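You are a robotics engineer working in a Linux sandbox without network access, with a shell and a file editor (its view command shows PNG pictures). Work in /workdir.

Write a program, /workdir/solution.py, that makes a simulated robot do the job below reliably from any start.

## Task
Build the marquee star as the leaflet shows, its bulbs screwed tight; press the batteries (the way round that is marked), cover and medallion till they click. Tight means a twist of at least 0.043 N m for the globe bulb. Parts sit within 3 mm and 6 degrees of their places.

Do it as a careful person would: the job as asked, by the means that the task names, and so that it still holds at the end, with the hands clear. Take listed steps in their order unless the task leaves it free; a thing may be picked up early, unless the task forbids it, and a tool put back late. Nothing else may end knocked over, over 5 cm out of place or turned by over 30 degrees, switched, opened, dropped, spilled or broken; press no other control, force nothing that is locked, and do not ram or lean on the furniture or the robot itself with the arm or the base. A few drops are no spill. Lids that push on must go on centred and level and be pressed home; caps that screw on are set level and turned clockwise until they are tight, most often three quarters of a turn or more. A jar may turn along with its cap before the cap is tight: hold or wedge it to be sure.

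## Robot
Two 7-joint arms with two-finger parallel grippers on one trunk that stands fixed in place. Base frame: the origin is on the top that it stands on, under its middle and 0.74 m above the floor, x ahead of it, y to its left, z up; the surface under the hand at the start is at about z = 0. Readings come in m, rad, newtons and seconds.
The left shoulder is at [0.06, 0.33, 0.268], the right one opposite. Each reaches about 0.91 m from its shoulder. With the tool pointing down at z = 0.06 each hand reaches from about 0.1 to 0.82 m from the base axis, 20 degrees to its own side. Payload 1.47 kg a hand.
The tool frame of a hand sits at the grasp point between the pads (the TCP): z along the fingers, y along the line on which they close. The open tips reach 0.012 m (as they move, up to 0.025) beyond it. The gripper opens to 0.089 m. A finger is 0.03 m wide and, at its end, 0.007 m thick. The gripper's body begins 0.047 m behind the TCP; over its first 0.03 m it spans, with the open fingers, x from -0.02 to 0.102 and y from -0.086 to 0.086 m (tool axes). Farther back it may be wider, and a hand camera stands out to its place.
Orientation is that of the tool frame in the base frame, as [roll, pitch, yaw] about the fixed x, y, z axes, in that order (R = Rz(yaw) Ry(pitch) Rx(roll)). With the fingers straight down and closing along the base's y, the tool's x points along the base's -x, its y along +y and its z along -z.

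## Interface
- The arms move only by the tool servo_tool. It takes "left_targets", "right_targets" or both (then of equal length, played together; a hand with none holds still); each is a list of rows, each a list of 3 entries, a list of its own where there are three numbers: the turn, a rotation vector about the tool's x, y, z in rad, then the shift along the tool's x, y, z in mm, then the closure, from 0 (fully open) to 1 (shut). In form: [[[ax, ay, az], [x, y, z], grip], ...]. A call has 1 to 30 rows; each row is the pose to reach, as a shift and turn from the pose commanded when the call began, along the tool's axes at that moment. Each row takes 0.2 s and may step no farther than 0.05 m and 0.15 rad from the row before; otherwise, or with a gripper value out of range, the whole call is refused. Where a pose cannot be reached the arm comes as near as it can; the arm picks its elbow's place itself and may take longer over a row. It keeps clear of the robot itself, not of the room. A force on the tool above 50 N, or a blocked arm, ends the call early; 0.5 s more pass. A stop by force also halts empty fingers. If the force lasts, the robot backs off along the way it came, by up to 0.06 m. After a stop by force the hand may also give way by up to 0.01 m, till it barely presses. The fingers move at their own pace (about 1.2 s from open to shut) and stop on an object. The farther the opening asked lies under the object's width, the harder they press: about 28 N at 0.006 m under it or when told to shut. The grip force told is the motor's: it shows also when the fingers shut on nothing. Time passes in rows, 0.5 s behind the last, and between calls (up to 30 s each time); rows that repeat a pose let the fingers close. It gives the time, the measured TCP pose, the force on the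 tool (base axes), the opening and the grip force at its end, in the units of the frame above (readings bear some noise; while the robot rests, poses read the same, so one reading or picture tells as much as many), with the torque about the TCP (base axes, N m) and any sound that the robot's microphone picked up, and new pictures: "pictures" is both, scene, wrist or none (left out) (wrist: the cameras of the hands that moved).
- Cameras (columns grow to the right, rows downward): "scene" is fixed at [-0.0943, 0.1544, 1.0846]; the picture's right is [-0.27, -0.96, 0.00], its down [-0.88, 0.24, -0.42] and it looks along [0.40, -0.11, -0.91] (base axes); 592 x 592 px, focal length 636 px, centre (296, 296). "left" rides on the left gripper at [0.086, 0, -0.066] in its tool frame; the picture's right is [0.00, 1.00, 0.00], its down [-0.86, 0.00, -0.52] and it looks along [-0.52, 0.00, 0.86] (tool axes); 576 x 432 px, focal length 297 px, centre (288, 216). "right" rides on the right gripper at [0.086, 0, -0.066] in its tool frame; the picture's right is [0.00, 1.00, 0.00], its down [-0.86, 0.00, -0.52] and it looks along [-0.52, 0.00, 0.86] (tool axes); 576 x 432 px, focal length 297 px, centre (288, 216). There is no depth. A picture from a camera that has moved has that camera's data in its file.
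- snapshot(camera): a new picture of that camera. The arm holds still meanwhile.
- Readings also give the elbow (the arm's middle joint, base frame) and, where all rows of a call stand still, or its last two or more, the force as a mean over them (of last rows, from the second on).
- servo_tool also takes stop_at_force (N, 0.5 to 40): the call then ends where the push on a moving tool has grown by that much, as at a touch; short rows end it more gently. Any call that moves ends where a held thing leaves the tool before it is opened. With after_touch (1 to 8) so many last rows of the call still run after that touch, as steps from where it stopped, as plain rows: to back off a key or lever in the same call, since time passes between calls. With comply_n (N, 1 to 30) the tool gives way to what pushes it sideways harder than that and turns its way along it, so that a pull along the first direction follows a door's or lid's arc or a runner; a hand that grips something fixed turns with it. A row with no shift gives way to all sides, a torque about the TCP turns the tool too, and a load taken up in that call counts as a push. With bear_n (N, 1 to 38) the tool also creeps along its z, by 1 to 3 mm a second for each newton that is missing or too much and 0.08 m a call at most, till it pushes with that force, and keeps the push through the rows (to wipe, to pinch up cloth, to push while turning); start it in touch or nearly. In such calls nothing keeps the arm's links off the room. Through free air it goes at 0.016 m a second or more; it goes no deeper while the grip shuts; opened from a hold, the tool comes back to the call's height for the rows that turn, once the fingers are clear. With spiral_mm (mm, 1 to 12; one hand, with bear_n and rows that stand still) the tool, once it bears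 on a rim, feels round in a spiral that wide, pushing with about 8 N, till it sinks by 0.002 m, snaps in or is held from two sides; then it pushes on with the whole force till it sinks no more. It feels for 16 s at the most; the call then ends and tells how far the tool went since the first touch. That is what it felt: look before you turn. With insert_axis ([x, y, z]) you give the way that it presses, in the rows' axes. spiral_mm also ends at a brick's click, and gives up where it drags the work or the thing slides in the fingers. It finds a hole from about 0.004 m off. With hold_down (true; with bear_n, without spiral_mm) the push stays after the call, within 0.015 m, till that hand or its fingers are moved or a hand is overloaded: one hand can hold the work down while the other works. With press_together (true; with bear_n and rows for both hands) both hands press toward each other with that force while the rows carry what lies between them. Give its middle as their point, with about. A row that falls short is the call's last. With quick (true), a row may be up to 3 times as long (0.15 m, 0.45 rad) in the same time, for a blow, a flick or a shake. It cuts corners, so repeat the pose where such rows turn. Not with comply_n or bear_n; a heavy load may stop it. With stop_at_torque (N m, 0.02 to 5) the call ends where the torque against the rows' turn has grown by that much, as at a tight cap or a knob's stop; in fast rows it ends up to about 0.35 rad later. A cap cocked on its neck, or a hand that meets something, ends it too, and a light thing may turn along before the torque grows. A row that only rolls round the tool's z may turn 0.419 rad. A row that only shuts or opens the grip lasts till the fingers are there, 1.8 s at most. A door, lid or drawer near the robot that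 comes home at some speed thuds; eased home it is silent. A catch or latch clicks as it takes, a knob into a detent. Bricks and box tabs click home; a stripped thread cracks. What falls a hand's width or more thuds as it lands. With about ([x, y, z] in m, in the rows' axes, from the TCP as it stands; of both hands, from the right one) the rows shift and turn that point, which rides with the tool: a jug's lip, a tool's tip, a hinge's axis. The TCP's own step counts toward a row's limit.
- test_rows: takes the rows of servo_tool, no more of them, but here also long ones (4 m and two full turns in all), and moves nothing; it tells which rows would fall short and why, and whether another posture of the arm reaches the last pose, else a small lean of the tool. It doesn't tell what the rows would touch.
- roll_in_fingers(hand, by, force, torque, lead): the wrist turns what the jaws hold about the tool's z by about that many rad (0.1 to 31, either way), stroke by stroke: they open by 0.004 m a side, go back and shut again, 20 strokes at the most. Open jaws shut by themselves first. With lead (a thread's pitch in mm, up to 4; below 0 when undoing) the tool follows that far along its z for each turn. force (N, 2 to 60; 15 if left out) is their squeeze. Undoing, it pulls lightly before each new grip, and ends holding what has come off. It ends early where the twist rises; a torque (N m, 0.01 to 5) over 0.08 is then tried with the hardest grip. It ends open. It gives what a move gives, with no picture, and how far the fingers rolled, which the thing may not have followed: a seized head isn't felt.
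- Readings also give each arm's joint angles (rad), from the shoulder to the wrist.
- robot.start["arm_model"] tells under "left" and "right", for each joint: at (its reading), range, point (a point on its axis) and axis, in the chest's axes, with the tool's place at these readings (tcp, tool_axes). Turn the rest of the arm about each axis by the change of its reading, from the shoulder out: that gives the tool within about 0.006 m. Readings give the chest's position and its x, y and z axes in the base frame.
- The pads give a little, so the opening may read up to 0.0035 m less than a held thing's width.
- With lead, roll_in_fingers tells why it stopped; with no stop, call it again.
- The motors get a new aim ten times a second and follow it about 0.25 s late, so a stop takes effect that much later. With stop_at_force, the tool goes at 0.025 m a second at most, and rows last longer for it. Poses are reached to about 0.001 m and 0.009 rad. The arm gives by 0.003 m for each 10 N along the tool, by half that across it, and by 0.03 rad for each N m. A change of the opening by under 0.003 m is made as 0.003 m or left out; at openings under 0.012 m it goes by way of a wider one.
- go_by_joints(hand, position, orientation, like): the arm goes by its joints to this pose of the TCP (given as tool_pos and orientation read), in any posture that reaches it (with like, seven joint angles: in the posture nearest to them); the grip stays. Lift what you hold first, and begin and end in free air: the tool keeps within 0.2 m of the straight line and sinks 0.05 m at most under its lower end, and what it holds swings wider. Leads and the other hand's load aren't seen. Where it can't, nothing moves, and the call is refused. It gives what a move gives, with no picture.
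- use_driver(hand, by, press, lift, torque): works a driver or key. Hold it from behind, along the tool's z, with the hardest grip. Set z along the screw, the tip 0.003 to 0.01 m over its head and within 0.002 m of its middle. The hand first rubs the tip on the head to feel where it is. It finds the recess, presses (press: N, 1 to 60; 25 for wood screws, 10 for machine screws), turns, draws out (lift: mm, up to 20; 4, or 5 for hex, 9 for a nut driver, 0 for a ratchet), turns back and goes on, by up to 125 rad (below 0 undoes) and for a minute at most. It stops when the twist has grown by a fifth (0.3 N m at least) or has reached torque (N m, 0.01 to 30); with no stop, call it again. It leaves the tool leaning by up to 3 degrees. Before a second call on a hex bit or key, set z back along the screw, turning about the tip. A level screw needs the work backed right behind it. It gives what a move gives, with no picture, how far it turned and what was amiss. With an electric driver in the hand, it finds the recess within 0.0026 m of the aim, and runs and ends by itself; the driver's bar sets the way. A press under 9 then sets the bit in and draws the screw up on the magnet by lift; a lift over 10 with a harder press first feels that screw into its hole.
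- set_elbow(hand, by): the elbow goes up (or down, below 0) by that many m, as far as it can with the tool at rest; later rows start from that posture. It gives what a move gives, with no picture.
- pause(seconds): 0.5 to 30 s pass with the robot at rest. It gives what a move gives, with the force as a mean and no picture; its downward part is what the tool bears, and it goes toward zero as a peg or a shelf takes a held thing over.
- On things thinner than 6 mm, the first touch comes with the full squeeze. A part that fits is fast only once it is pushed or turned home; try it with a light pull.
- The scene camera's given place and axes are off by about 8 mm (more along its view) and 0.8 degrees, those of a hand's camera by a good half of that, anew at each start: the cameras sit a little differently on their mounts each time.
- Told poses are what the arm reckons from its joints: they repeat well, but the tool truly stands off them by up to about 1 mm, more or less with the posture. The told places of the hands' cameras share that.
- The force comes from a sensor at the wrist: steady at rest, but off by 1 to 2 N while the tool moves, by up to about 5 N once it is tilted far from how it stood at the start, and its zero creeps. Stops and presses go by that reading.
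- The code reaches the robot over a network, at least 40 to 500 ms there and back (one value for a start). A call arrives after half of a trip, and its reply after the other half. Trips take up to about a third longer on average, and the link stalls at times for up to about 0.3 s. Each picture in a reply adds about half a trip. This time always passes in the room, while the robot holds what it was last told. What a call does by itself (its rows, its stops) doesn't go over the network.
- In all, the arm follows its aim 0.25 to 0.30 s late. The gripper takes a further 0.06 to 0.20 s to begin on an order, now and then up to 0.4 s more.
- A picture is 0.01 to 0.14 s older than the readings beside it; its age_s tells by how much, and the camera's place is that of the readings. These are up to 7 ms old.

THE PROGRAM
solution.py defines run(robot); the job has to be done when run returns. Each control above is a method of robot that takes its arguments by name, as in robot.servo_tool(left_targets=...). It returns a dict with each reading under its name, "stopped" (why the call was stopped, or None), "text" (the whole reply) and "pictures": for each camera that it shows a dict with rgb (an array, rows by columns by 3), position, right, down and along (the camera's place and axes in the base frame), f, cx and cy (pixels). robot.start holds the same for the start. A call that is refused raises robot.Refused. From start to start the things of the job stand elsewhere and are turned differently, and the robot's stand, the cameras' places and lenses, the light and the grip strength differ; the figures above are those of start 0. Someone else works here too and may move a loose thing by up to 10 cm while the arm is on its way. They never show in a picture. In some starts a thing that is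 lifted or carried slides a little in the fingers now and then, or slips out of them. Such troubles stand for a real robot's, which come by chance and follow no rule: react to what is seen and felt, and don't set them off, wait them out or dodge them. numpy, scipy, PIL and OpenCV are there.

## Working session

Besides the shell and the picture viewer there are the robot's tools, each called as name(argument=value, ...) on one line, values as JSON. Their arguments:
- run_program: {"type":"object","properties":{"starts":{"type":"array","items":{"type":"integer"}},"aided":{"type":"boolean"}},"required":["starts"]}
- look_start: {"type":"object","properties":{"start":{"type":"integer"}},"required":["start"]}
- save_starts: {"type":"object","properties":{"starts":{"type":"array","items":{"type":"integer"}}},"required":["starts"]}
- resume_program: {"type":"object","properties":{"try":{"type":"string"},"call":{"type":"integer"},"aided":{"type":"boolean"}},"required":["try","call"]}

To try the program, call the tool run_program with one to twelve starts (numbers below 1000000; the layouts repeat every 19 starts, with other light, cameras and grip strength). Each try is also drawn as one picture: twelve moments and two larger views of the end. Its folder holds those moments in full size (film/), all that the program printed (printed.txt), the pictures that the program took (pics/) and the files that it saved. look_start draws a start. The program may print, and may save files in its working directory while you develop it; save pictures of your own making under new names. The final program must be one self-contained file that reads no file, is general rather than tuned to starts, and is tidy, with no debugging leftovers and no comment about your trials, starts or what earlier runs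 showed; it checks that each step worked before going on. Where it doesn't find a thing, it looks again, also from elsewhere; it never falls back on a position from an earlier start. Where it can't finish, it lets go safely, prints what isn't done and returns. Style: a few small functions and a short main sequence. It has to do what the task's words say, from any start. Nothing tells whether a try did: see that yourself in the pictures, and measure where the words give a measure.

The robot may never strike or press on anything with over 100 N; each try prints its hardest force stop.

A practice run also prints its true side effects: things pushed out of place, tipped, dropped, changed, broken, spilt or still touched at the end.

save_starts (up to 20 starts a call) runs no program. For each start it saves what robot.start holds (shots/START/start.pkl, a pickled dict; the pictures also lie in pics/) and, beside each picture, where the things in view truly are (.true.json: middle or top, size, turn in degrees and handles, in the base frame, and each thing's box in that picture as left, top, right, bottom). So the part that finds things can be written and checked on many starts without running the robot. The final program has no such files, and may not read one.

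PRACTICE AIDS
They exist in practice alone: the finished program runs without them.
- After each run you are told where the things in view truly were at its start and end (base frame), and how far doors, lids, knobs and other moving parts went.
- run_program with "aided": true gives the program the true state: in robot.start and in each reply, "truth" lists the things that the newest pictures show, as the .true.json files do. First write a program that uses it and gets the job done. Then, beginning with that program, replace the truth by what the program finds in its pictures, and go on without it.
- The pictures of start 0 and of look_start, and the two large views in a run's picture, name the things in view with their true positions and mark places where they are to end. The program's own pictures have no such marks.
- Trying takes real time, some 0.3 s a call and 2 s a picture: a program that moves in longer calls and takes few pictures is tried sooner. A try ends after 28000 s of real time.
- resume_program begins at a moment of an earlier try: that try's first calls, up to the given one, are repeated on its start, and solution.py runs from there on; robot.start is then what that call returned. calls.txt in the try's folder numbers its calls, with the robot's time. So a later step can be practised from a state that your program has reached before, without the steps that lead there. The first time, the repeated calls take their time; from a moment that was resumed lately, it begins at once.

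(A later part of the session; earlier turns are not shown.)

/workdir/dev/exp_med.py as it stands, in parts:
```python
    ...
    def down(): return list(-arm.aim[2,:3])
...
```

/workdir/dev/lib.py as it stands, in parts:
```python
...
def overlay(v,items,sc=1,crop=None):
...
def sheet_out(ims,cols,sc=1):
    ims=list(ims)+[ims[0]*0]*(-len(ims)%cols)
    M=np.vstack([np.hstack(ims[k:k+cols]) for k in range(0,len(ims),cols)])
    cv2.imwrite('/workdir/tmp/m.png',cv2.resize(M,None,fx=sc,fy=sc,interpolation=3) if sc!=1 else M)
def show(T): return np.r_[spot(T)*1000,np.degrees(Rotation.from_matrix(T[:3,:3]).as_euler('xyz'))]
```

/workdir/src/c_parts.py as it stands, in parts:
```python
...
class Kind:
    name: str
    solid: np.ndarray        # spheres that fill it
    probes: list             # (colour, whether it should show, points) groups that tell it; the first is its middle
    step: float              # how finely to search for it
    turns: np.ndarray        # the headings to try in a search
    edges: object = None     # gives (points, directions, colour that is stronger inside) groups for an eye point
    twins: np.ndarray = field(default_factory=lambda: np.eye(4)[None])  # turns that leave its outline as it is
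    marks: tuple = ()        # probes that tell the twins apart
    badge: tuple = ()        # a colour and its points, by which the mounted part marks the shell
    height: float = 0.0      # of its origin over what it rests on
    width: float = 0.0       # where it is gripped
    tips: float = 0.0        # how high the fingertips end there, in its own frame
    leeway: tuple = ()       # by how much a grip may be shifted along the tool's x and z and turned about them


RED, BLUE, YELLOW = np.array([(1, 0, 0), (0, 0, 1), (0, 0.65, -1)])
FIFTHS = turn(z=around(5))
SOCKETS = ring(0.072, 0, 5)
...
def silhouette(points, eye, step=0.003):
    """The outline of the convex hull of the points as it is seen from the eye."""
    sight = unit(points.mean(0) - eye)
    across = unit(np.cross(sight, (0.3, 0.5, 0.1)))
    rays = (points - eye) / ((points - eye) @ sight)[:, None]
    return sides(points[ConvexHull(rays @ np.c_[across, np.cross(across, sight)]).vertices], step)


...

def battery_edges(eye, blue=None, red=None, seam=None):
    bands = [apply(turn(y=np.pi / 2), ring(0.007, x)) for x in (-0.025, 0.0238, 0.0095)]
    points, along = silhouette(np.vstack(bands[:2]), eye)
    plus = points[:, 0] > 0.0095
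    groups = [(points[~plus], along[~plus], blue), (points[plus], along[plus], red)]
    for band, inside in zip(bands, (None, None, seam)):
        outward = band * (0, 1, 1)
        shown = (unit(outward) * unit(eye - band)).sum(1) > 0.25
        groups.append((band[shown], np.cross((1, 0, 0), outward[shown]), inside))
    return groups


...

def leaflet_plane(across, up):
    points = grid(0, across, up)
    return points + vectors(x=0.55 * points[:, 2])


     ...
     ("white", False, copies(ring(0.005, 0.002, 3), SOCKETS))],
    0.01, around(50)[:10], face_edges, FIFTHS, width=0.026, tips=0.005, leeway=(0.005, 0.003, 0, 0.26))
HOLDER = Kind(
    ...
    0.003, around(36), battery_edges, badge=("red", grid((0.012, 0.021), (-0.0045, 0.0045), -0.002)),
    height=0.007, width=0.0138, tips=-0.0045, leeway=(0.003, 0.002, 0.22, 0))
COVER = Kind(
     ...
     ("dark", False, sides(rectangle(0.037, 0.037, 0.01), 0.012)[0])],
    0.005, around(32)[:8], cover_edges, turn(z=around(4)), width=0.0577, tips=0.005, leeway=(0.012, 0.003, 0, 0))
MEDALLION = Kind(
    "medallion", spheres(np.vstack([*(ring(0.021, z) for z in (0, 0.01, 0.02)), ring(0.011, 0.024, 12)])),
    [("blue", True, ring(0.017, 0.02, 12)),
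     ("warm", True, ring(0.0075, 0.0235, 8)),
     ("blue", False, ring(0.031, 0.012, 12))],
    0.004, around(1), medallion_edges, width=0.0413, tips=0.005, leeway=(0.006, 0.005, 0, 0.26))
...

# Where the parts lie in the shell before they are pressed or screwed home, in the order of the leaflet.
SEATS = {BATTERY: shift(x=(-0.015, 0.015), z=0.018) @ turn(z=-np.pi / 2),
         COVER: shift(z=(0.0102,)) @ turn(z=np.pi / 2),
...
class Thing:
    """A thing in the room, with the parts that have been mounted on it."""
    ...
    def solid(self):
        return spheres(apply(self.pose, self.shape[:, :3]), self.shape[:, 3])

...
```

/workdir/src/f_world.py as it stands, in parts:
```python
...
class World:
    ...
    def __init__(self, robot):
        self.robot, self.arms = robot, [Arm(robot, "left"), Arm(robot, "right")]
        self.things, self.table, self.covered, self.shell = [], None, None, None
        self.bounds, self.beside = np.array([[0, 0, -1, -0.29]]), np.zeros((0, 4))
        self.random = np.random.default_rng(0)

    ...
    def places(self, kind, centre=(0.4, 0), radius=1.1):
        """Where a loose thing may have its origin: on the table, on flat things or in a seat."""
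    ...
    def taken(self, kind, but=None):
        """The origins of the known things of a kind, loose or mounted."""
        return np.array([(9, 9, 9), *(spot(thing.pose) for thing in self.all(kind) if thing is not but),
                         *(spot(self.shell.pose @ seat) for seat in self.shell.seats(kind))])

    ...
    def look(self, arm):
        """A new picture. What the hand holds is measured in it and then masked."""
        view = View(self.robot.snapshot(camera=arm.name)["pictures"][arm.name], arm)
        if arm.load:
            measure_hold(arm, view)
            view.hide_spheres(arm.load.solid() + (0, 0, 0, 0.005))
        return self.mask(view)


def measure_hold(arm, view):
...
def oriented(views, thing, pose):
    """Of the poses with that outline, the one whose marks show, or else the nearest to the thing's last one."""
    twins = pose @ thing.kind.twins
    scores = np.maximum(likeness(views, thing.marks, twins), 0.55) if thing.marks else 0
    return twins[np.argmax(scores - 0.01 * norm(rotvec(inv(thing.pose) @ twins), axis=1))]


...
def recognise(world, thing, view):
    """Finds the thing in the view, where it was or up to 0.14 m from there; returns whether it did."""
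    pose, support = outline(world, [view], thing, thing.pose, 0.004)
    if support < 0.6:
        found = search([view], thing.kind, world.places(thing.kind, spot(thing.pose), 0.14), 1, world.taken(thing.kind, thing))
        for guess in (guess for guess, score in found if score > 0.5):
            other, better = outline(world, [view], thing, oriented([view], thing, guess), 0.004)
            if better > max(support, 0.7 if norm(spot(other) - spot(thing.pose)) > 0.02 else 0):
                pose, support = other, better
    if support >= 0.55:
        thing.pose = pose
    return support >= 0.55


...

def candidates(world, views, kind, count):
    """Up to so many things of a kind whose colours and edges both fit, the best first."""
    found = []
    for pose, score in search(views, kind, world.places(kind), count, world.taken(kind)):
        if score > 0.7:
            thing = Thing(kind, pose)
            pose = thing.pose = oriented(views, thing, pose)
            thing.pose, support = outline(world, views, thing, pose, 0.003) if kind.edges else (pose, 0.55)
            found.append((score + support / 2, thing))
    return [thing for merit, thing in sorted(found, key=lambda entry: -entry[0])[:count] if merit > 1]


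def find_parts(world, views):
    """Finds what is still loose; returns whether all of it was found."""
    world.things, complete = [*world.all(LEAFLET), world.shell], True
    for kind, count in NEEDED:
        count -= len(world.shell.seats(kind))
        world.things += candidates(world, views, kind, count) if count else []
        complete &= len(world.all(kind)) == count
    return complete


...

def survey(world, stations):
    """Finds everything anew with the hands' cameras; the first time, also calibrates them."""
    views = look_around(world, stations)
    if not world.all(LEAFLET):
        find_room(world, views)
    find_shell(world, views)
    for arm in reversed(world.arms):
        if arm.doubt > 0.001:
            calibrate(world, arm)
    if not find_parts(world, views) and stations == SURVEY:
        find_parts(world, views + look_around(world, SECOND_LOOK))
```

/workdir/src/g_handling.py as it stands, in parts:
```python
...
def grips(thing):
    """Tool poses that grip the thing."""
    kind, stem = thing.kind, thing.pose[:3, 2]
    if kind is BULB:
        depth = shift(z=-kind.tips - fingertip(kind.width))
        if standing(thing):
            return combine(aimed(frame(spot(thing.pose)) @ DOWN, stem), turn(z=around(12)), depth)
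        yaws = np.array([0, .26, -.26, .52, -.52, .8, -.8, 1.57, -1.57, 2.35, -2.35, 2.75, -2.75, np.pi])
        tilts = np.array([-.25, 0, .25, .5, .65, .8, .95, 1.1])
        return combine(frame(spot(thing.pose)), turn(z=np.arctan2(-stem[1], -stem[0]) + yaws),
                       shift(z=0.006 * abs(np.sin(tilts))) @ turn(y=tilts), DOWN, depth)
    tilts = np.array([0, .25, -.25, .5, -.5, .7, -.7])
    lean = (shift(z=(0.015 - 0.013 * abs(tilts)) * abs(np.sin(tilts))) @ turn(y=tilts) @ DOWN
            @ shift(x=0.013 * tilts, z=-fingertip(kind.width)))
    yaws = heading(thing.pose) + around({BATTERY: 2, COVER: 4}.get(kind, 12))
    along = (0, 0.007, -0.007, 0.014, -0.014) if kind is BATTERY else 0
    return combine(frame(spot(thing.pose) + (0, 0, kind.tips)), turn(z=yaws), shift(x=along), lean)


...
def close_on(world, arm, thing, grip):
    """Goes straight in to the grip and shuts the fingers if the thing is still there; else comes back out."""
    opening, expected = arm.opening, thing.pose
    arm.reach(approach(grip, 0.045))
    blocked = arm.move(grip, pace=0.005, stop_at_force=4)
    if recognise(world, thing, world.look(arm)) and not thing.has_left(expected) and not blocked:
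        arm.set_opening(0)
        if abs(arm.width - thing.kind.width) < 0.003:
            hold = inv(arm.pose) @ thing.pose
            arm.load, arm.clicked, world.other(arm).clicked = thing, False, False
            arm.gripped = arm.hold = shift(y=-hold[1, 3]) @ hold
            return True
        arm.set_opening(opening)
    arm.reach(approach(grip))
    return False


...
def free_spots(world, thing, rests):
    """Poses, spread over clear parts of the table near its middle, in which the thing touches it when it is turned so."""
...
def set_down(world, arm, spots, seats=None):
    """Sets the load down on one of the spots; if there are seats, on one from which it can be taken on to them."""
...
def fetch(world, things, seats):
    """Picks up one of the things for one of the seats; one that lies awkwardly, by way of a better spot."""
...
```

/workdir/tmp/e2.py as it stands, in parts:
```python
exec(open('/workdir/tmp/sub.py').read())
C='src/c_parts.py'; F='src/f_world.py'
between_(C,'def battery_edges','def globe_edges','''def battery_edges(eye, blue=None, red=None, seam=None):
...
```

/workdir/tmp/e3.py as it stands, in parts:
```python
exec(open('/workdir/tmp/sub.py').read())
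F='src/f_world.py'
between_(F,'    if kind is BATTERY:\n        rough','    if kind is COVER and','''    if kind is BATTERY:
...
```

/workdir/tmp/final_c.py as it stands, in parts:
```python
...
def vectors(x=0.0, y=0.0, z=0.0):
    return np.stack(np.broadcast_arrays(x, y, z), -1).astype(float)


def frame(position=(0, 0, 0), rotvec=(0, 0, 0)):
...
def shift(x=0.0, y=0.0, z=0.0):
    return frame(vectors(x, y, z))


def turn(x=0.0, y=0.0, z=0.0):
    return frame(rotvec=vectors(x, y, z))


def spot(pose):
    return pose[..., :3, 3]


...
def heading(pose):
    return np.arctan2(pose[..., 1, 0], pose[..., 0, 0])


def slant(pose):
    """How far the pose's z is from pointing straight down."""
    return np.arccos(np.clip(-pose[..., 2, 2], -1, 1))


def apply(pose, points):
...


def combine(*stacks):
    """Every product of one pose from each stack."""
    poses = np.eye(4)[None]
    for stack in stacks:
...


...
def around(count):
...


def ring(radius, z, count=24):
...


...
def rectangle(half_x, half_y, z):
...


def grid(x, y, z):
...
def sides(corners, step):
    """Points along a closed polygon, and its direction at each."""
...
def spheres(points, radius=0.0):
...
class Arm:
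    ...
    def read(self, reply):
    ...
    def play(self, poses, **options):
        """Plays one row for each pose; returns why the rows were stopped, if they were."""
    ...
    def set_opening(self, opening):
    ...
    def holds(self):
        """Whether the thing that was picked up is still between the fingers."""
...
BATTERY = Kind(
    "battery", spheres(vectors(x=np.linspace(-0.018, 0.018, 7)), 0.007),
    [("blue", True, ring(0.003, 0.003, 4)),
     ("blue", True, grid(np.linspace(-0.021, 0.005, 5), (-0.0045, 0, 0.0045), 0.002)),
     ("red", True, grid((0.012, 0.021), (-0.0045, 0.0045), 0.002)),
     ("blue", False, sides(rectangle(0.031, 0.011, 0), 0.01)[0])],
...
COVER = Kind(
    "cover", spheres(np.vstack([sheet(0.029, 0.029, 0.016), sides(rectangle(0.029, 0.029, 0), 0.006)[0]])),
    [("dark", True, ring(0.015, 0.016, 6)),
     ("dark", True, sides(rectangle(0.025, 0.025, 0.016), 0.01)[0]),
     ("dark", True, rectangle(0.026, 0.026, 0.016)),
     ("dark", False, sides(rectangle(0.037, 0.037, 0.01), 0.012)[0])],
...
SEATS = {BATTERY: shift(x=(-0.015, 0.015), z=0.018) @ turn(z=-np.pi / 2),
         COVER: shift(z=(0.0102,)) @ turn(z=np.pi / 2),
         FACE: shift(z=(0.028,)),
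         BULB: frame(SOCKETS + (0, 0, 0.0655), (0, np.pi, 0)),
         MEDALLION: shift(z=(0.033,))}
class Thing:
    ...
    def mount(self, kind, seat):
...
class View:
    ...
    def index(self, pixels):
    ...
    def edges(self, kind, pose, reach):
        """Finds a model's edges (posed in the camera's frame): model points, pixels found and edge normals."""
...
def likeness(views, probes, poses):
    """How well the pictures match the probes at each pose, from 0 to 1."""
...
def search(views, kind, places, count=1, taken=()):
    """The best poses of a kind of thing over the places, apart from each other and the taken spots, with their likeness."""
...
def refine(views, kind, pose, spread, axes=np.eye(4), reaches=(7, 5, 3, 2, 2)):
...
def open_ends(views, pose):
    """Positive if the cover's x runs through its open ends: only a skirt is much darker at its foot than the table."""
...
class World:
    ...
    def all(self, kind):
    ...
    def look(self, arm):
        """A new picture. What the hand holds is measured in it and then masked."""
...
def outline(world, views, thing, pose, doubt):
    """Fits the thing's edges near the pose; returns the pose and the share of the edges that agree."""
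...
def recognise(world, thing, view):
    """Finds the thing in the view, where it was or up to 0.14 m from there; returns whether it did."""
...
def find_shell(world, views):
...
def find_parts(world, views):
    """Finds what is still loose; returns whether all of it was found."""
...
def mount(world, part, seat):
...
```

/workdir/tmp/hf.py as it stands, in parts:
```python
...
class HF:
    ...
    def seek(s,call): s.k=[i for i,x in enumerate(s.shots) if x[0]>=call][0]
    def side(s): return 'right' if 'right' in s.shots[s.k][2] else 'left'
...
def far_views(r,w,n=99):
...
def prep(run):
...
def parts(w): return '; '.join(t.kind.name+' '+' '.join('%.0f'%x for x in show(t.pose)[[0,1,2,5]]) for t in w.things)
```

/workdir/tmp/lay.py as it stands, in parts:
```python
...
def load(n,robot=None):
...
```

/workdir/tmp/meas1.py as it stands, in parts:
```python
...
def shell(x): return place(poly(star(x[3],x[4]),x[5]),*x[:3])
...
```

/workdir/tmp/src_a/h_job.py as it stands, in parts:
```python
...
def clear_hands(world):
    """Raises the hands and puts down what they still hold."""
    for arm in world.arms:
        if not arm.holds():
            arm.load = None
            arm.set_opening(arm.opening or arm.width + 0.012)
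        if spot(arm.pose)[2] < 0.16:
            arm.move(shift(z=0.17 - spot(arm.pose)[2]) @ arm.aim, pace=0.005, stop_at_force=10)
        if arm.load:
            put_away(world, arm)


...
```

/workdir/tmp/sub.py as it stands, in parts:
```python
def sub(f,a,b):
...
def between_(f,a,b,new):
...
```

```bash
cd /workdir && export OMP_NUM_THREADS=1 OPENBLAS_NUM_THREADS=1 && cat > tmp/y2.py <<'E'
exec(open('/workdir/tmp/lay.py').read())
for n in range(19):
    w=load(n)
    o=[]
    for t in w.things[1:]:
        d=min(norm((spot(t.pose)-a.chain.shoulder)[:2]) for a in w.arms)
        if d>0.62: o.append('%s %.2f (%.2f,%.2f)'%(t.kind.name,d,*spot(t.pose)[:2]))
    print(n,o)
E
python tmp/y2.py; cat tmp/o.sh; cat dev/build.py; cat dev/rec.py; cat dev/replay.py
```

```text
0 []
1 []
2 []
3 ['face 0.82 (0.83,-0.03)']
4 []
5 []
6 []
7 []
8 []
9 []
10 []
11 []
12 []
13 []
14 []
15 []
16 ['bulb 0.64 (0.61,0.00)']
17 []
18 []
#!/bin/bash
# unusual events of a run
grep -E "SETBACK|shift_one|put_away|NO GRIP|CRASH|thud|leant|END|feel_in|stopped|: the|blocked" runs/$1/dev.txt | grep -vE "the force on the tool changed by|the torque|click" | cut -c1-${2:-210}
import glob,sys
s=''.join(open(f).read() for f in sorted(glob.glob('/workdir/src/*.py'))).rstrip()+'\n'
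if len(sys.argv)>1:
    for f in sys.argv[1:]: s+='\n\n'+open(f).read()
open('/workdir/solution.py','w').write(s)
import pickle as _pk, time as _tm
class Recorder:
    """dev only: logs every call and reply"""
    def __init__(s,robot):
        s._r=robot; s.start=robot.start; s.Refused=robot.Refused; s.n=0; s.f=open('log.pkl','wb'); s.t0=_tm.time(); s.wait=0
        _pk.dump(('start',{},robot.start),s.f)
    def __getattr__(s,name):
        fn=getattr(s._r,name)
        def call(**kw):
            t=_tm.time()
            try: r=fn(**kw)
            except s.Refused as e:
                _pk.dump((name,kw,str(e)),s.f); s.f.flush(); raise
            s.wait+=_tm.time()-t; s.n+=1
            _pk.dump((name,kw,r),s.f); s.f.flush()
            return r
        return call
def read_log(path):
    out=[]
    with open(path,'rb') as f:
        while True:
            try: out.append(_pk.load(f))
            except EOFError: return out
NAMES={'shell':'star shell','face':'star face','holder':'bulb holder','battery rest':'battery rest','battery':'battery','cover':'battery cover','medallion':'medallion','bulb':'globe bulb','leaflet':'leaflet'}
MID={'shell':(0.0129,0,0.021),'bulb':(0,0,0.01),'holder':(0,0,.0095),'cover':(0,0,.008),'medallion':(0,0,.0125),'leaflet':(.092,0,.133),'battery rest':(0,0,.004),'face':(0,0,.0095)}
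def err(truth,kind,pose):
    """(xy error mm, z error mm, yaw error deg) against the nearest true thing"""
    c=[t for t in truth if t['name']==NAMES[kind.name]]
    if not c: return (np.nan,)*3
    poses=pose@FIFTHS@shift(x=0.012) if kind is FACE else pose[None]
    P=spot(poses@frame(MID.get(kind.name,(0,0,0))))
    D=cdist(P[:,:2],np.array([t['centre'][:2] for t in c])); i,j=np.unravel_index(D.argmin(),D.shape); t=c[j]
    h=np.degrees(heading(pose))
    wrap=lambda a,m:(a+m/2)%m-m/2
    if kind is BULB: y=wrap(np.degrees(np.arctan2(pose[1,2],pose[0,2]))-t['yaw']-180,360) if t['tilt']>10 else 0; return 1000*D[i,j],1000*(P[i,2]-t['centre'][2]),y,np.degrees(slant(pose))-t['tilt']
    y={'shell':wrap(h-t['yaw']-90,360),'face':wrap(h-t['yaw']-90,72),'holder':wrap(h-t['yaw'],360),'cover':wrap(h-t['yaw'],180),'medallion':0,'leaflet':wrap(h-t['yaw']-90,360),'battery rest':wrap(h-t['yaw'],180)}.get(kind.name,wrap(h-t['yaw'],360))
    return 1000*D[i,j],1000*(P[i,2]-t['centre'][2]),y
def fmt(e): return '/'.join('%.0f'%x for x in e)
class Replay:
    class Refused(Exception): pass
    def __init__(s,run):
        L=read_log(run+'/log.pkl'); s.start=L[0][2]; s.shots=[]; T={}; state=s.start
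        for name,kw,rep in L:
            if isinstance(rep,str): continue
            for t in rep.get('truth',[]): T[(t['name'],tuple(t['centre']))]=t
            if 'left_tool_pos' in rep: state=rep
            if name=='snapshot': s.shots.append((state,kw['camera'],rep))
        s.truth=list(T.values()); s.k=0
    def snapshot(s,camera):
        state,cam,rep=s.shots[s.k]; s.k+=1; assert cam==camera,(cam,camera)
        for a in s.world.arms: a.read(state)
        return rep
```

```bash
cd /workdir && export OMP_NUM_THREADS=1 OPENBLAS_NUM_THREADS=1 && cat > tmp/y3.py <<'E'
exec(open('/workdir/tmp/hf.py').read())
r,w,views=prep('runs/026_start116')
print(find_parts(w,views),parts(w))
for s in SEATS[BATTERY]: w.shell.mount(BATTERY,s)
r.seek(175); v=far_views(r,w); find_shell(w,v); print(len(v),find_parts(w,v),parts(w))
c=w.all(COVER)[0]
print([ (cc,np.round(j['position'],2)) for cc,t,f,j in r.shots if 215<cc<290])
r.seek(220)
while r.shots[r.k][0]<286:
    cc=r.shots[r.k][0]; a=w.arms[r.side()=='right']; a.width=0.0887
    view=w.look(a); p0=c.pose
    s0=outline(w,[view],c,c.pose,0.004)[1]
    ok=recognise(w,c,view)
    print(cc,ok,'%.2f'%s0,show(c.pose)[[0,1,2,5]],'like %.2f mid %.2f'%(likeness([view],COVER.probes,c.pose),likeness([view],COVER.probes[:1],c.pose)),'sup %.2f'%refine([view],COVER,c.pose,(1e-5,)*6,reaches=(2,))[1],'ends %.3f'%open_ends([view],c.pose))
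E
python tmp/y3.py
```

```text
True leaflet 494 320 0 1; shell 295 239 0 99; face 229 562 0 -2; holder 331 -53 0 90; battery rest 201 28 0 99; battery 177 24 11 -80; battery 224 32 11 94; cover 203 -93 0 147; medallion 97 -108 0 0; bulb 83 -190 21 -86; bulb 201 -186 21 172; bulb 313 -280 20 -155; bulb 31 123 18 -72; bulb 438 -101 19 128
14 True leaflet 494 320 0 1; shell 297 238 0 100; face 229 562 0 -2; holder 331 -54 0 90; battery rest 202 29 0 99; cover 308 109 0 126; medallion 97 -109 0 0; bulb 201 -186 21 172; bulb 313 -279 22 -155; bulb 31 123 18 -73; bulb 83 -191 21 -86; bulb 442 -102 20 121
[(217, array([ 0.3, -0.3,  0.5])), (220, array([0.2, 0.1, 0.1])), (223, array([0.2, 0.1, 0.2])), (226, array([0.4, 0. , 0.1])), (229, array([0.4, 0.2, 0.1])), (232, array([0.4, 0.2, 0.2])), (235, array([0.2, 0.1, 0.3])), (238, array([0.3, 0. , 0.3])), (244, array([0.4, 0.2, 0.1])), (247, array([0.4, 0.2, 0.2])), (250, array([0.2, 0.1, 0.3])), (253, array([0.3, 0. , 0.3])), (260, array([0.3, 0.1, 0.2])), (263, array([0.3, 0.2, 0.1])), (271, array([0.4, 0. , 0.1])), (274, array([0.4, 0. , 0.2])), (280, array([0.3, 0.1, 0.2])), (285, array([0.3, 0.1, 0.1]))]
220 False 0.34 [308.2 108.5   0.  126.3] like 0.88 mid 1.00 sup 0.30 ends 0.103
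223 True 0.61 [308.4 108.8   0.  125.9] like 0.93 mid 0.99 sup 0.53 ends -0.001
226 True 0.61 [ 307.6  111.2    0.  -144.3] like 0.87 mid 1.00 sup 0.28 ends -0.159
229 False 0.37 [ 307.6  111.2    0.  -144.3] like 0.88 mid 1.00 sup 0.18 ends 0.096
232 False 0.47 [ 307.6  111.2    0.  -144.3] like 0.93 mid 0.99 sup 0.47 ends 0.020
235 False 0.39 [ 307.6  111.2    0.  -144.3] like 0.87 mid 0.99 sup 0.25 ends 0.000
238 False 0.40 [ 307.6  111.2    0.  -144.3] like 0.86 mid 0.99 sup 0.26 ends 0.000
244 False 0.37 [ 307.6  111.2    0.  -144.3] like 0.89 mid 1.00 sup 0.20 ends -0.051
247 False 0.47 [ 307.6  111.2    0.  -144.3] like 0.91 mid 0.99 sup 0.47 ends 0.014
250 False 0.37 [ 307.6  111.2    0.  -144.3] like 0.87 mid 0.99 sup 0.09 ends 0.000
253 False 0.48 [ 307.6  111.2    0.  -144.3] like 0.86 mid 0.99 sup 0.23 ends 0.000
260 False 0.53 [ 307.6  111.2    0.  -144.3] like 0.88 mid 1.00 sup 0.47 ends 0.000
263 True 0.61 [305.8 112.8   0.  -54.2] like 0.88 mid 1.00 sup 0.04 ends 0.171
271 False 0.40 [305.8 112.8   0.  -54.2] like 0.75 mid 0.98 sup 0.42 ends 0.293
274 True 0.26 [294.1 232.2   0.  -79.4] like 0.51 mid 0.37 sup 0.77 ends 0.135
280 True 0.62 [294.6 232.4   0.  -81.1] like 0.48 mid 0.37 sup 0.64 ends 0.090
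285 True 0.75 [293.1 234.    0.  -81.2] like 0.24 mid 0.05 sup 0.22 ends 0.870
```

```bash
cd /workdir && cp -r src tmp/src_c && cat > tmp/e1.py <<'E'
exec(open('/workdir/tmp/sub.py').read())
f='src/c_parts.py'
sub(f,'''    leeway: tuple = ()       # by how much a grip may be shifted along the tool's x and z and turned about them
''','''    leeway: tuple = ()       # by how much a grip may be shifted along the tool's x and z and turned about them
    ways: int = 12           # from how many sides it can be gripped
    tilt: float = 0.7        # and how far the tool may be tilted then
    rest: np.ndarray = field(default_factory=lambda: np.eye(4))  # its upright frame, if it has fallen over
''')
sub(f,'''def battery_edges(eye, blue''','''def cover_outline(eye):
    points, along = silhouette(np.vstack([rectangle(0.0288, 0.0288, z) for z in (0, 0.016)]), eye, 0.002)
    points[(points[:, 2] < 0.0005) & (abs(points[:, 1]) < 0.0285), 2] = 0.014     # between the skirts there is only the plate
    return points, along


def medallion_outline(eye):
    return silhouette(np.vstack([ring(0.0207, z, 48) for z in (0, 0.0192)]), eye)


def battery_edges(eye, blue''')
sub(f,'''def leaflet_plane(across, up):''','''def fallen(kind, rest, edges, turns, ways, probes):
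    """The same part lying another way up; its edges are given in its upright frame."""
    def turned_edges(eye):
        points, along = edges(spot(inv(rest) @ frame(eye)))
        return [(apply(rest, points), along @ rest[:3, :3].T, None)]

    return replace(kind, solid=spheres(apply(rest, kind.solid[:, :3])), probes=probes, turns=turns, edges=turned_edges,
                   twins=np.eye(4)[None], ways=ways, tilt=1.1, rest=rest)


def leaflet_plane(across, up):''')
sub(f,"width=0.026, tips=0.005, leeway=(0.005, 0.003, 0, 0.26))","width=0.026, tips=0.005, leeway=(0.005, 0.003, 0, 0.26), tilt=1.1)")
sub(f,"leeway=(0.003, 0.002, 0.22, 0))","leeway=(0.003, 0.002, 0.22, 0), ways=2)")
sub(f,"leeway=(0.012, 0.003, 0, 0))","leeway=(0.012, 0.003, 0, 0), ways=4)")
sub(f,'''
# Where the parts lie''','''
# The ways in which a part can lie, a quarter turn apart: upright, on edge and upside down.
POSTURES = {
    COVER: [COVER,
            fallen(COVER, shift(x=-0.008, z=0.029) @ turn(y=np.pi / 2), cover_outline, around(32), 2,
                   [("dark", True, vectors(z=(0.02, 0.03, 0.04))),
                    ("dark", True, grid(0.007, np.linspace(-0.025, 0.025, 5), np.linspace(0.004, 0.054, 5))),
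                    ("dark", True, grid(-0.005, (-0.027, 0.027), np.linspace(0.004, 0.054, 5))),
                    ("dark", False, sides(rectangle(0.018, 0.038, 0), 0.012)[0]),
                    ("dark", False, sides(rectangle(0.018, 0.038, 0.062), 0.012)[0])]),
            fallen(COVER, shift(z=0.016) @ turn(y=np.pi), cover_outline, around(32)[:16], 2,
                   [("dark", True, ring(0.015, 0.002, 6)),
                    ("dark", True, sides(rectangle(0.025, 0.025, 0.002), 0.01)[0]),
                    ("dark", True, grid(np.linspace(-0.026, 0.026, 5), (-0.027, 0.027), 0.013)),
                    ("dark", False, sides(rectangle(0.035, 0.037, 0.004), 0.012)[0])])],
    MEDALLION: [MEDALLION,
                fallen(MEDALLION, shift(x=-0.01, z=0.0207) @ turn(y=np.pi / 2), medallion_outline, around(24), 2,
                       [("blue", True, ring(0.004, 0.03, 4)),
                        ("blue", True, apply(shift(z=0.0207) @ turn(y=np.pi / 2), ring(0.018, (-0.007, 0.007) * 8, 16))),
                        ("warm", True, grid(0.012, (-0.004, 0, 0.004), 0.029)),
                        ("blue", False, sides(rectangle(0.024, 0.029, 0.02), 0.012)[0])]),
                fallen(MEDALLION, shift(z=0.024) @ turn(y=np.pi), medallion_outline, around(1), 12,
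                       [("blue", True, ring(0.017, 0.023, 12)),
                        ("warm", False, ring(0.0075, 0.0235, 8)),
                        ("blue", False, ring(0.031, 0.014, 12))])]}

# Where the parts lie''')
f='src/g_handling.py'
sub(f,'''    tilts = np.array([0, .25, -.25, .5, -.5, .7, -.7])
''','''    tilts = np.array([tilt for tilt in (0, .25, -.25, .5, -.5, .7, -.7, .9, -.9, 1.1, -1.1) if abs(tilt) <= kind.tilt])
''')
sub(f,'''    yaws = heading(thing.pose) + around({BATTERY: 2, COVER: 4}.get(kind, 12))
''','''    flat = thing.pose if slant(kind.rest) < 0.1 else thing.pose @ kind.rest     # on edge, it is gripped as if upright
''')
sub(f,"combine(frame(spot(thing.pose) + (0, 0, kind.tips)), turn(z=yaws), shift(x=along), lean)","combine(flat, shift(z=kind.tips), turn(z=around(kind.ways)), shift(x=along), lean)")
sub(f,'''            arm.gripped = arm.hold = shift(y=-hold[1, 3]) @ hold
''','''            arm.gripped = arm.hold = shift(y=-hold[1, 3]) @ hold
            world.handled.add(thing.kind)
''')
s=open('/workdir/'+f).read().rstrip()+'''


def tip_over(world, thing, posture):
    """Lays a part down anew in a posture that is a quarter turn from its present one."""
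    steps = thing.kind.rest @ turn(z=around(thing.kind.ways)) @ inv(posture.rest)
    spots = free_spots(world, Thing(posture, thing.pose), np.eye(4))
    arm = fetch(world, [thing], combine(spots, inv(steps)))
    step = steps[slant(inv(arm.hold @ steps)).argmin()]
    arm.load = world.things[world.things.index(thing)] = Thing(posture, thing.pose @ step)
    arm.gripped = arm.hold = arm.hold @ step
    set_down(world, arm, spots)


def set_upright(world):
    for postures in POSTURES.values():
        for quarters in (2, 1):
            for thing in world.all(postures[quarters]):
                tip_over(world, thing, postures[quarters - 1])


'''
open('/workdir/'+f,'w').write(s)
f='src/f_world.py'
sub(f,"self.things, self.table, self.covered, self.shell = [], None, None, None","self.things, self.handled, self.table, self.covered, self.shell = [], set(), None, None, None")
between_(f,"        for guess in (guess for guess, score in found if score > 0.5):","    if support >= 0.55:",'''        for guess, score in (entry for entry in found if entry[1] > 0.5):
            other, better = outline(world, [view], thing, oriented([view], thing, guess), 0.004)
            if better > support and (norm(spot(other) - spot(thing.pose)) < 0.02 or better > 0.7 and score > 0.65):
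                pose, support = other, better
''')
between_(f,"def candidates(","def find_parts",'''def candidates(world, views, kind, count):
    """Things of a kind with how well their colours and edges fit; if it has been handled, also fallen over."""
    for posture in POSTURES.get(kind, [kind]) if kind in world.handled else [kind]:
        for pose, score in search(views, posture, world.places(posture), count, world.taken(kind)):
            if score > 0.7:
                thing = Thing(posture, pose)
                pose = thing.pose = oriented(views, thing, pose)
                thing.pose, support = outline(world, views, thing, pose, 0.003) if kind.edges else (pose, 0.55)
                yield score + support / 2, thing


''')
sub(f,'''        world.things += candidates(world, views, kind, count) if count else []
        complete &= len(world.all(kind)) == count
''','''        ranked = sorted(candidates(world, views, kind, count) if count else [], key=lambda entry: -entry[0])
        found = [thing for merit, thing in ranked[:count] if merit > 1]
        world.things += found
        complete &= len(found) == count
''')
f='src/h_job.py'
sub(f,'''        if not arm.holds():
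            arm.load = None
            arm.set_opening(arm.opening or arm.width + 0.012)
''','''        if arm.load:
            arm.play(np.tile(arm.aim, (6, 1, 1)))
        if not arm.holds():
            arm.load = None
            arm.set_opening(arm.opening or arm.width + 0.012)
''')
sub(f,'''            survey(world, stations)
''','''            survey(world, stations)
            set_upright(world)
''')
E
python tmp/e1.py && tail -c 300 tmp/src_c/g_handling.py | cat -A | tail -4; head -c 100 src/h_job.py; awk 'length>130{print FILENAME": "FNR}' src/*.py
export OMP_NUM_THREADS=1 OPENBLAS_NUM_THREADS=1 && cat > tmp/y3.py <<'E'
exec(open('/workdir/tmp/hf.py').read())
r,w,views=prep('runs/026_start116')
def cands(v):
    for k in (COVER,MEDALLION):
        t=time.process_time()
        for m,th in candidates(w,v,k,1): print('  ',k.name,POSTURES[k].index(th.kind),'%.2f'%m,'like %.2f'%likeness(v,th.kind.probes,th.pose),show(th.pose)[[0,1,2,5]])
        print('%.1fs'%(time.process_time()-t))
print(find_parts(w,views),parts(w))
w.handled={COVER,MEDALLION}
cands(views)
for s in SEATS[BATTERY]: w.shell.mount(BATTERY,s)
r.seek(175); v=far_views(r,w); find_shell(w,v); cands(v); print(len(v),find_parts(w,v),parts(w))
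c=[t for t in w.things if t.kind.name=='cover'][0]
r.seek(220); ims=[]
while r.shots[r.k][0]<276:
    cc=r.shots[r.k][0]; a=w.arms[r.side()=='right']; a.width=0.0887
    view=w.look(a); p0=c.pose
    s0=outline(w,[view],c,c.pose,0.004)[1]
    ok=recognise(w,c,view)
    print(cc,ok,'%.2f'%s0,show(c.pose)[[0,1,2,5]],'like %.2f mid %.2f'%(likeness([view],c.kind.probes,c.pose),likeness([view],c.kind.probes[:1],c.pose)))
    ims.append(overlay(view,[(c.kind,c.pose)],2,330))
sheet_out(ims,4)
E
python tmp/y3.py
```

```text
    world.forget_barred()$
    raise Setback(f"no hand can take the {things[0].kind.name} to its place")$
$
$
# ---------------------------------------------------------------- the job

ATTEMPTS = 8
GIVE = 0.00True leaflet 494 320 0 1; shell 295 239 0 99; face 229 562 0 -2; holder 331 -53 0 90; battery rest 201 28 0 99; battery 177 24 11 -80; battery 224 32 11 94; cover 203 -93 0 147; medallion 97 -108 0 0; bulb 83 -190 21 -86; bulb 201 -186 21 172; bulb 313 -280 20 -155; bulb 31 123 18 -72; bulb 438 -101 19 128
   cover 0 0.93 like 0.68 [604.6 843.7   0.   91.4]
   cover 0 0.88 like 0.69 [581.2 843.3   0.   90.2]
   cover 0 0.84 like 0.69 [551.3 843.1   0.   90.6]
   cover 1 0.85 like 0.72 [ 715.6 -149.5    0.    -0.3]
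   cover 1 0.86 like 0.72 [ 715.5 -115.6    0.     0.7]
   cover 1 0.83 like 0.68 [ 714.  -244.3    0.    -0.2]
   cover 2 0.92 like 0.78 [604.7 860.9   0.   90.8]
   cover 2 0.82 like 0.71 [548.1 860.2   0.   91.1]
6.8s
2.8s
   cover 0 1.16 like 0.88 [308.2 108.5   0.  126.3]
   cover 0 0.88 like 0.70 [592.1 843.6   0.   90.2]
   cover 0 0.89 like 0.70 [610.9 844.2   0.   90.4]
   cover 1 0.91 like 0.73 [319.   94.2   0.  -53.5]
   cover 1 0.80 like 0.70 [716.3  49.6   0.    0.3]
   cover 1 0.83 like 0.68 [519.4 840.4   0.  -89.8]
   cover 2 1.20 like 0.92 [305.9 110.1   0.  127.4]
   cover 2 0.90 like 0.77 [593.2 861.1   0.    0.6]
   cover 2 0.89 like 0.74 [629.9 861.4   0.   90.9]
11.5s
   medallion 0 1.20 like 0.82 [  96.8 -108.5    0.     0. ]
   medallion 1 0.99 like 0.62 [291.3 223.    0.  -75.9]
   medallion 1 0.93 like 0.54 [300.8 247.5   0.   81.3]
   medallion 2 1.15 like 0.90 [287.7 233.2   0.   -0.2]
7.8s
14 True leaflet 494 320 0 1; shell 297 238 0 100; face 229 562 0 -2; holder 331 -54 0 90; battery rest 202 29 0 99; cover 306 110 0 127; medallion 97 -109 0 0; bulb 201 -186 21 172; bulb 313 -279 22 -155; bulb 31 123 18 -73; bulb 83 -191 21 -86; bulb 442 -102 20 121
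220 True 0.73 [307.9 109.2   0.  125.7] like 0.90 mid 1.00
223 True 0.84 [307.6 109.1   0.  125.7] like 0.99 mid 0.99
226 True 0.64 [307.5 109.4   0.  125.7] like 0.97 mid 1.00
229 True 0.66 [307.6 109.3   0.  125.7] like 0.88 mid 1.00
232 True 0.62 [308.9 110.    0.  125.8] like 0.88 mid 0.99
235 True 0.67 [308.9 110.6   0.  125.9] like 0.93 mid 0.99
238 True 0.57 [309.5 111.    0.  125.9] like 0.89 mid 0.99
244 True 0.61 [309.3 109.9   0.  126. ] like 0.79 mid 1.00
247 True 0.64 [309.4 109.8   0.  126.2] like 0.81 mid 0.99
250 True 0.67 [310.5 111.3   0.  126.3] like 0.84 mid 0.99
253 True 0.53 [306.2 108.3   0.  126.2] like 0.92 mid 0.99
260 True 0.67 [305.8 107.    0.  125.6] like 0.90 mid 1.00
263 False 0.42 [305.8 107.    0.  125.6] like 0.82 mid 1.00
271 True 0.81 [307.7 109.7   0.  126.3] like 0.98 mid 1.00
274 True 0.67 [307.6 109.6   0.  126.1] like 0.99 mid 0.99
```

View /workdir/tmp/m.png

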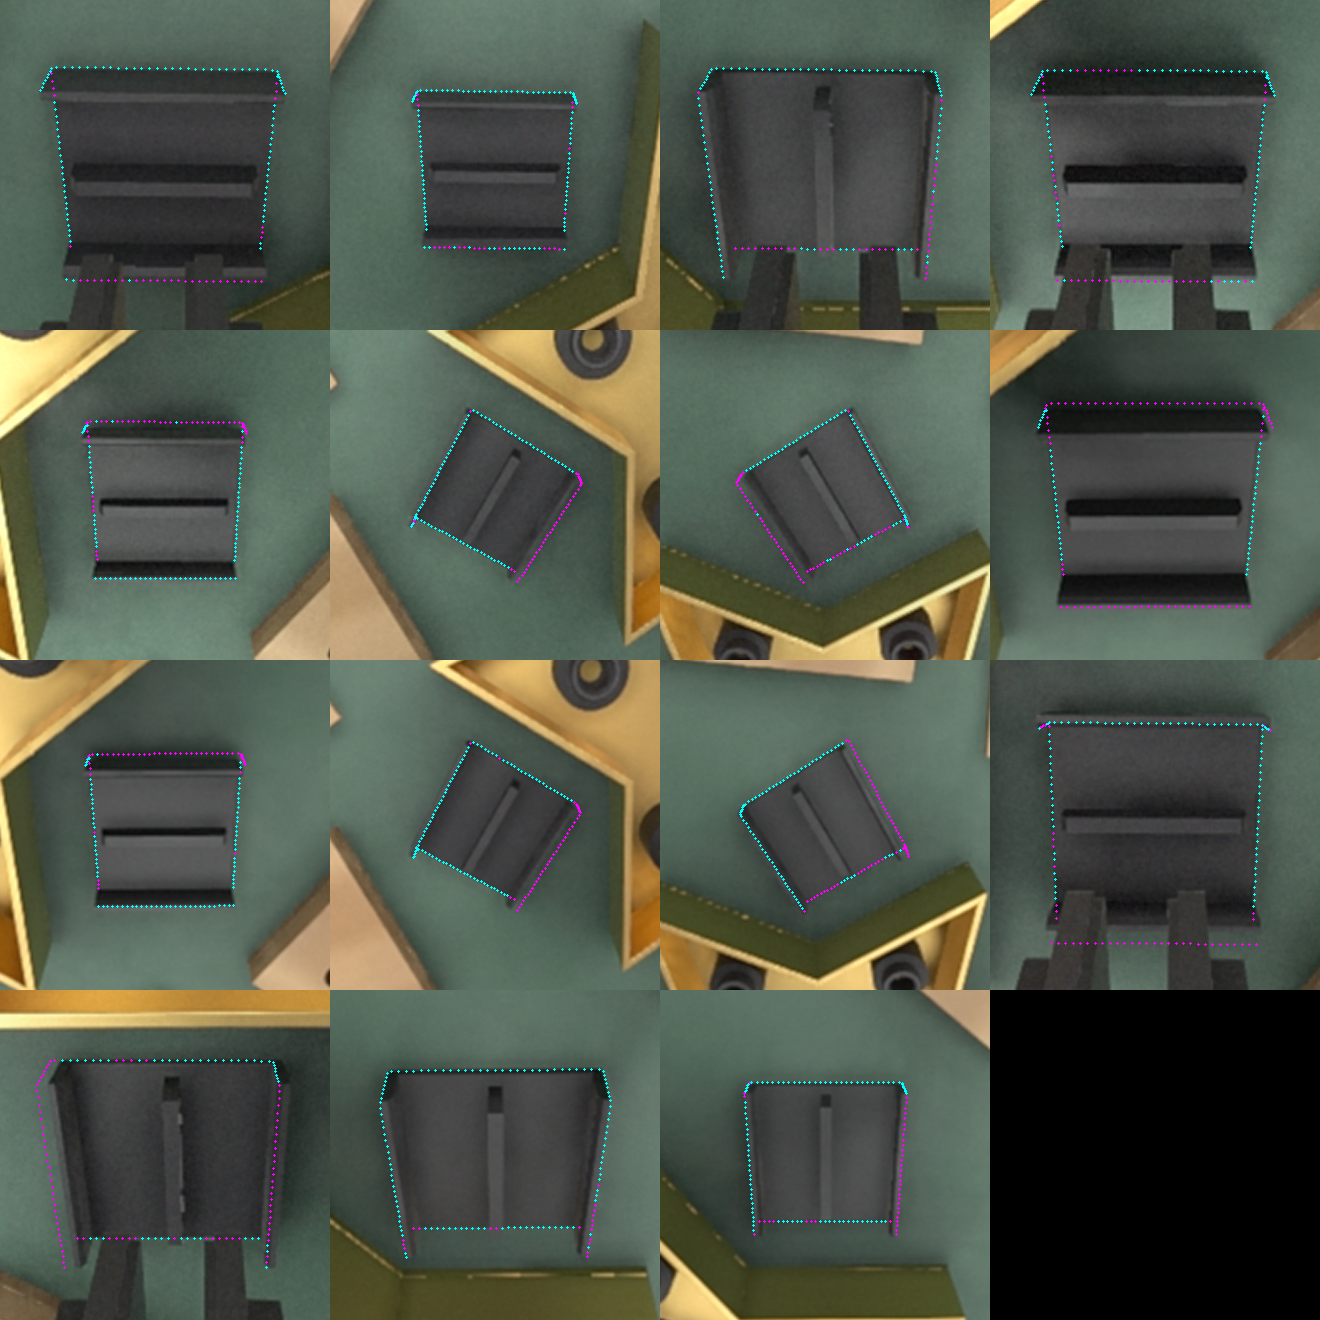

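```bash
cd /workdir && export OMP_NUM_THREADS=1 OPENBLAS_NUM_THREADS=1 && cat > tmp/y4.py <<'E'
exec(open('/workdir/tmp/hf.py').read())
r,w,views=prep('runs/026_start116')
r.seek(175); far=far_views(r,w)
close=[]
for c in (220,223,226,229,232,235,238,244,247,250,253,260,263,271,274):
    r.seek(c); a=w.arms[r.side()=='right']; a.width=0.0887 if c>270 else 0.012; close.append(w.look(a))
pickle.dump((views,far,close),open('/tmp/v116.pkl','wb')) if 0 else None
P=frame((.3076,.1095,0))@turn(z=np.radians(125.8)); Q=frame((.203,-.093,0))@turn(z=np.radians(147))
U=POSTURES[COVER][2]
def mk(hx,hy,zp,ins):
    def e(eye):
        eye=spot(inv(U.rest)@frame(eye))
        points, along = silhouette(np.vstack([rectangle(hx, hy, z) for z in (0, 0.016)]), eye, 0.002)
        points[(points[:, 2] < 0.0005) & (abs(points[:, 1]) < hy-.0003), 2] = zp
        return [(apply(U.rest,points),along@U.rest[:3,:3].T,ins)]
    return replace(U,edges=e)
sp=(.003,.003,.0007,.003,.003,.1); R=(12,8,5,3,2,2)
for ins in (None,(.5,-1,.3),(.67,-1.33,.4),(1,-1.5,.5),(0,-1,0),(0.3,-1,0.2)):
  for hx,hy,zp in ((.0288,.0288,.014),(.0285,.028,.014),(.0285,.0275,.014),(.028,.028,.0135)):
    K=mk(hx,hy,zp,ins); fits=[refine([v],K,P,sp,reaches=R) for v in close]; s=np.array([f[1] for f in fits]); xy=np.array([spot(f[0])[:2] for f in fits])
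    print(ins,hx,hy,zp,'close mean %.2f min %.2f sd %.2f'%(s.mean(),s.min(),1000*norm(xy.std(0))),'far %.2f'%refine(far,K,P,sp,reaches=R)[1],'on upright %.2f'%max(refine(views,K,Q@t,sp,reaches=R)[1] for t in turn(z=(0,np.pi/2))))
print('upright model: on upturned',[round(refine(far,COVER,P@t,sp,reaches=R)[1],2) for t in turn(z=(0,np.pi/2))],'on upright',[round(refine(views,COVER,Q@t,sp,reaches=R)[1],2) for t in turn(z=(0,np.pi/2))])
E
python tmp/y4.py
```

```text
None 0.0288 0.0288 0.014 close mean 0.67 min 0.46 sd 1.36 far 0.53 on upright 0.57
None 0.0285 0.028 0.014 close mean 0.69 min 0.55 sd 1.07 far 0.51 on upright 0.53
None 0.0285 0.0275 0.014 close mean 0.70 min 0.48 sd 1.08 far 0.49 on upright 0.51
None 0.028 0.028 0.0135 close mean 0.62 min 0.49 sd 1.10 far 0.50 on upright 0.48
(0.5, -1, 0.3) 0.0288 0.0288 0.014 close mean 0.57 min 0.37 sd 0.75 far 0.43 on upright 0.55
(0.5, -1, 0.3) 0.0285 0.028 0.014 close mean 0.54 min 0.31 sd 0.94 far 0.40 on upright 0.46
(0.5, -1, 0.3) 0.0285 0.0275 0.014 close mean 0.54 min 0.35 sd 1.18 far 0.42 on upright 0.44
(0.5, -1, 0.3) 0.028 0.028 0.0135 close mean 0.48 min 0.32 sd 0.90 far 0.43 on upright 0.47
(0.67, -1.33, 0.4) 0.0288 0.0288 0.014 close mean 0.69 min 0.48 sd 0.82 far 0.47 on upright 0.61
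(0.67, -1.33, 0.4) 0.0285 0.028 0.014 close mean 0.68 min 0.46 sd 1.02 far 0.46 on upright 0.51
(0.67, -1.33, 0.4) 0.0285 0.0275 0.014 close mean 0.64 min 0.36 sd 1.20 far 0.45 on upright 0.50
(0.67, -1.33, 0.4) 0.028 0.028 0.0135 close mean 0.54 min 0.35 sd 1.02 far 0.49 on upright 0.54
(1, -1.5, 0.5) 0.0288 0.0288 0.014 close mean 0.73 min 0.51 sd 0.57 far 0.50 on upright 0.58
(1, -1.5, 0.5) 0.0285 0.028 0.014 close mean 0.67 min 0.50 sd 0.63 far 0.45 on upright 0.57
(1, -1.5, 0.5) 0.0285 0.0275 0.014 close mean 0.62 min 0.46 sd 0.72 far 0.44 on upright 0.51
(1, -1.5, 0.5) 0.028 0.028 0.0135 close mean 0.57 min 0.39 sd 0.73 far 0.49 on upright 0.53
(0, -1, 0) 0.0288 0.0288 0.014 close mean 0.64 min 0.39 sd 1.57 far 0.47 on upright 0.57
(0, -1, 0) 0.0285 0.028 0.014 close mean 0.65 min 0.52 sd 1.29 far 0.46 on upright 0.53
(0, -1, 0) 0.0285 0.0275 0.014 close mean 0.66 min 0.49 sd 1.18 far 0.47 on upright 0.49
(0, -1, 0) 0.028 0.028 0.0135 close mean 0.58 min 0.50 sd 1.36 far 0.48 on upright 0.55
(0.3, -1, 0.2) 0.0288 0.0288 0.014 close mean 0.61 min 0.46 sd 1.16 far 0.44 on upright 0.58
(0.3, -1, 0.2) 0.0285 0.028 0.014 close mean 0.61 min 0.48 sd 1.15 far 0.45 on upright 0.51
(0.3, -1, 0.2) 0.0285 0.0275 0.014 close mean 0.63 min 0.49 sd 1.11 far 0.43 on upright 0.50
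(0.3, -1, 0.2) 0.028 0.028 0.0135 close mean 0.53 min 0.39 sd 1.28 far 0.46 on upright 0.53
upright model: on upturned [np.float64(0.55), np.float64(0.51)] on upright [np.float64(0.73), np.float64(0.66)]
```

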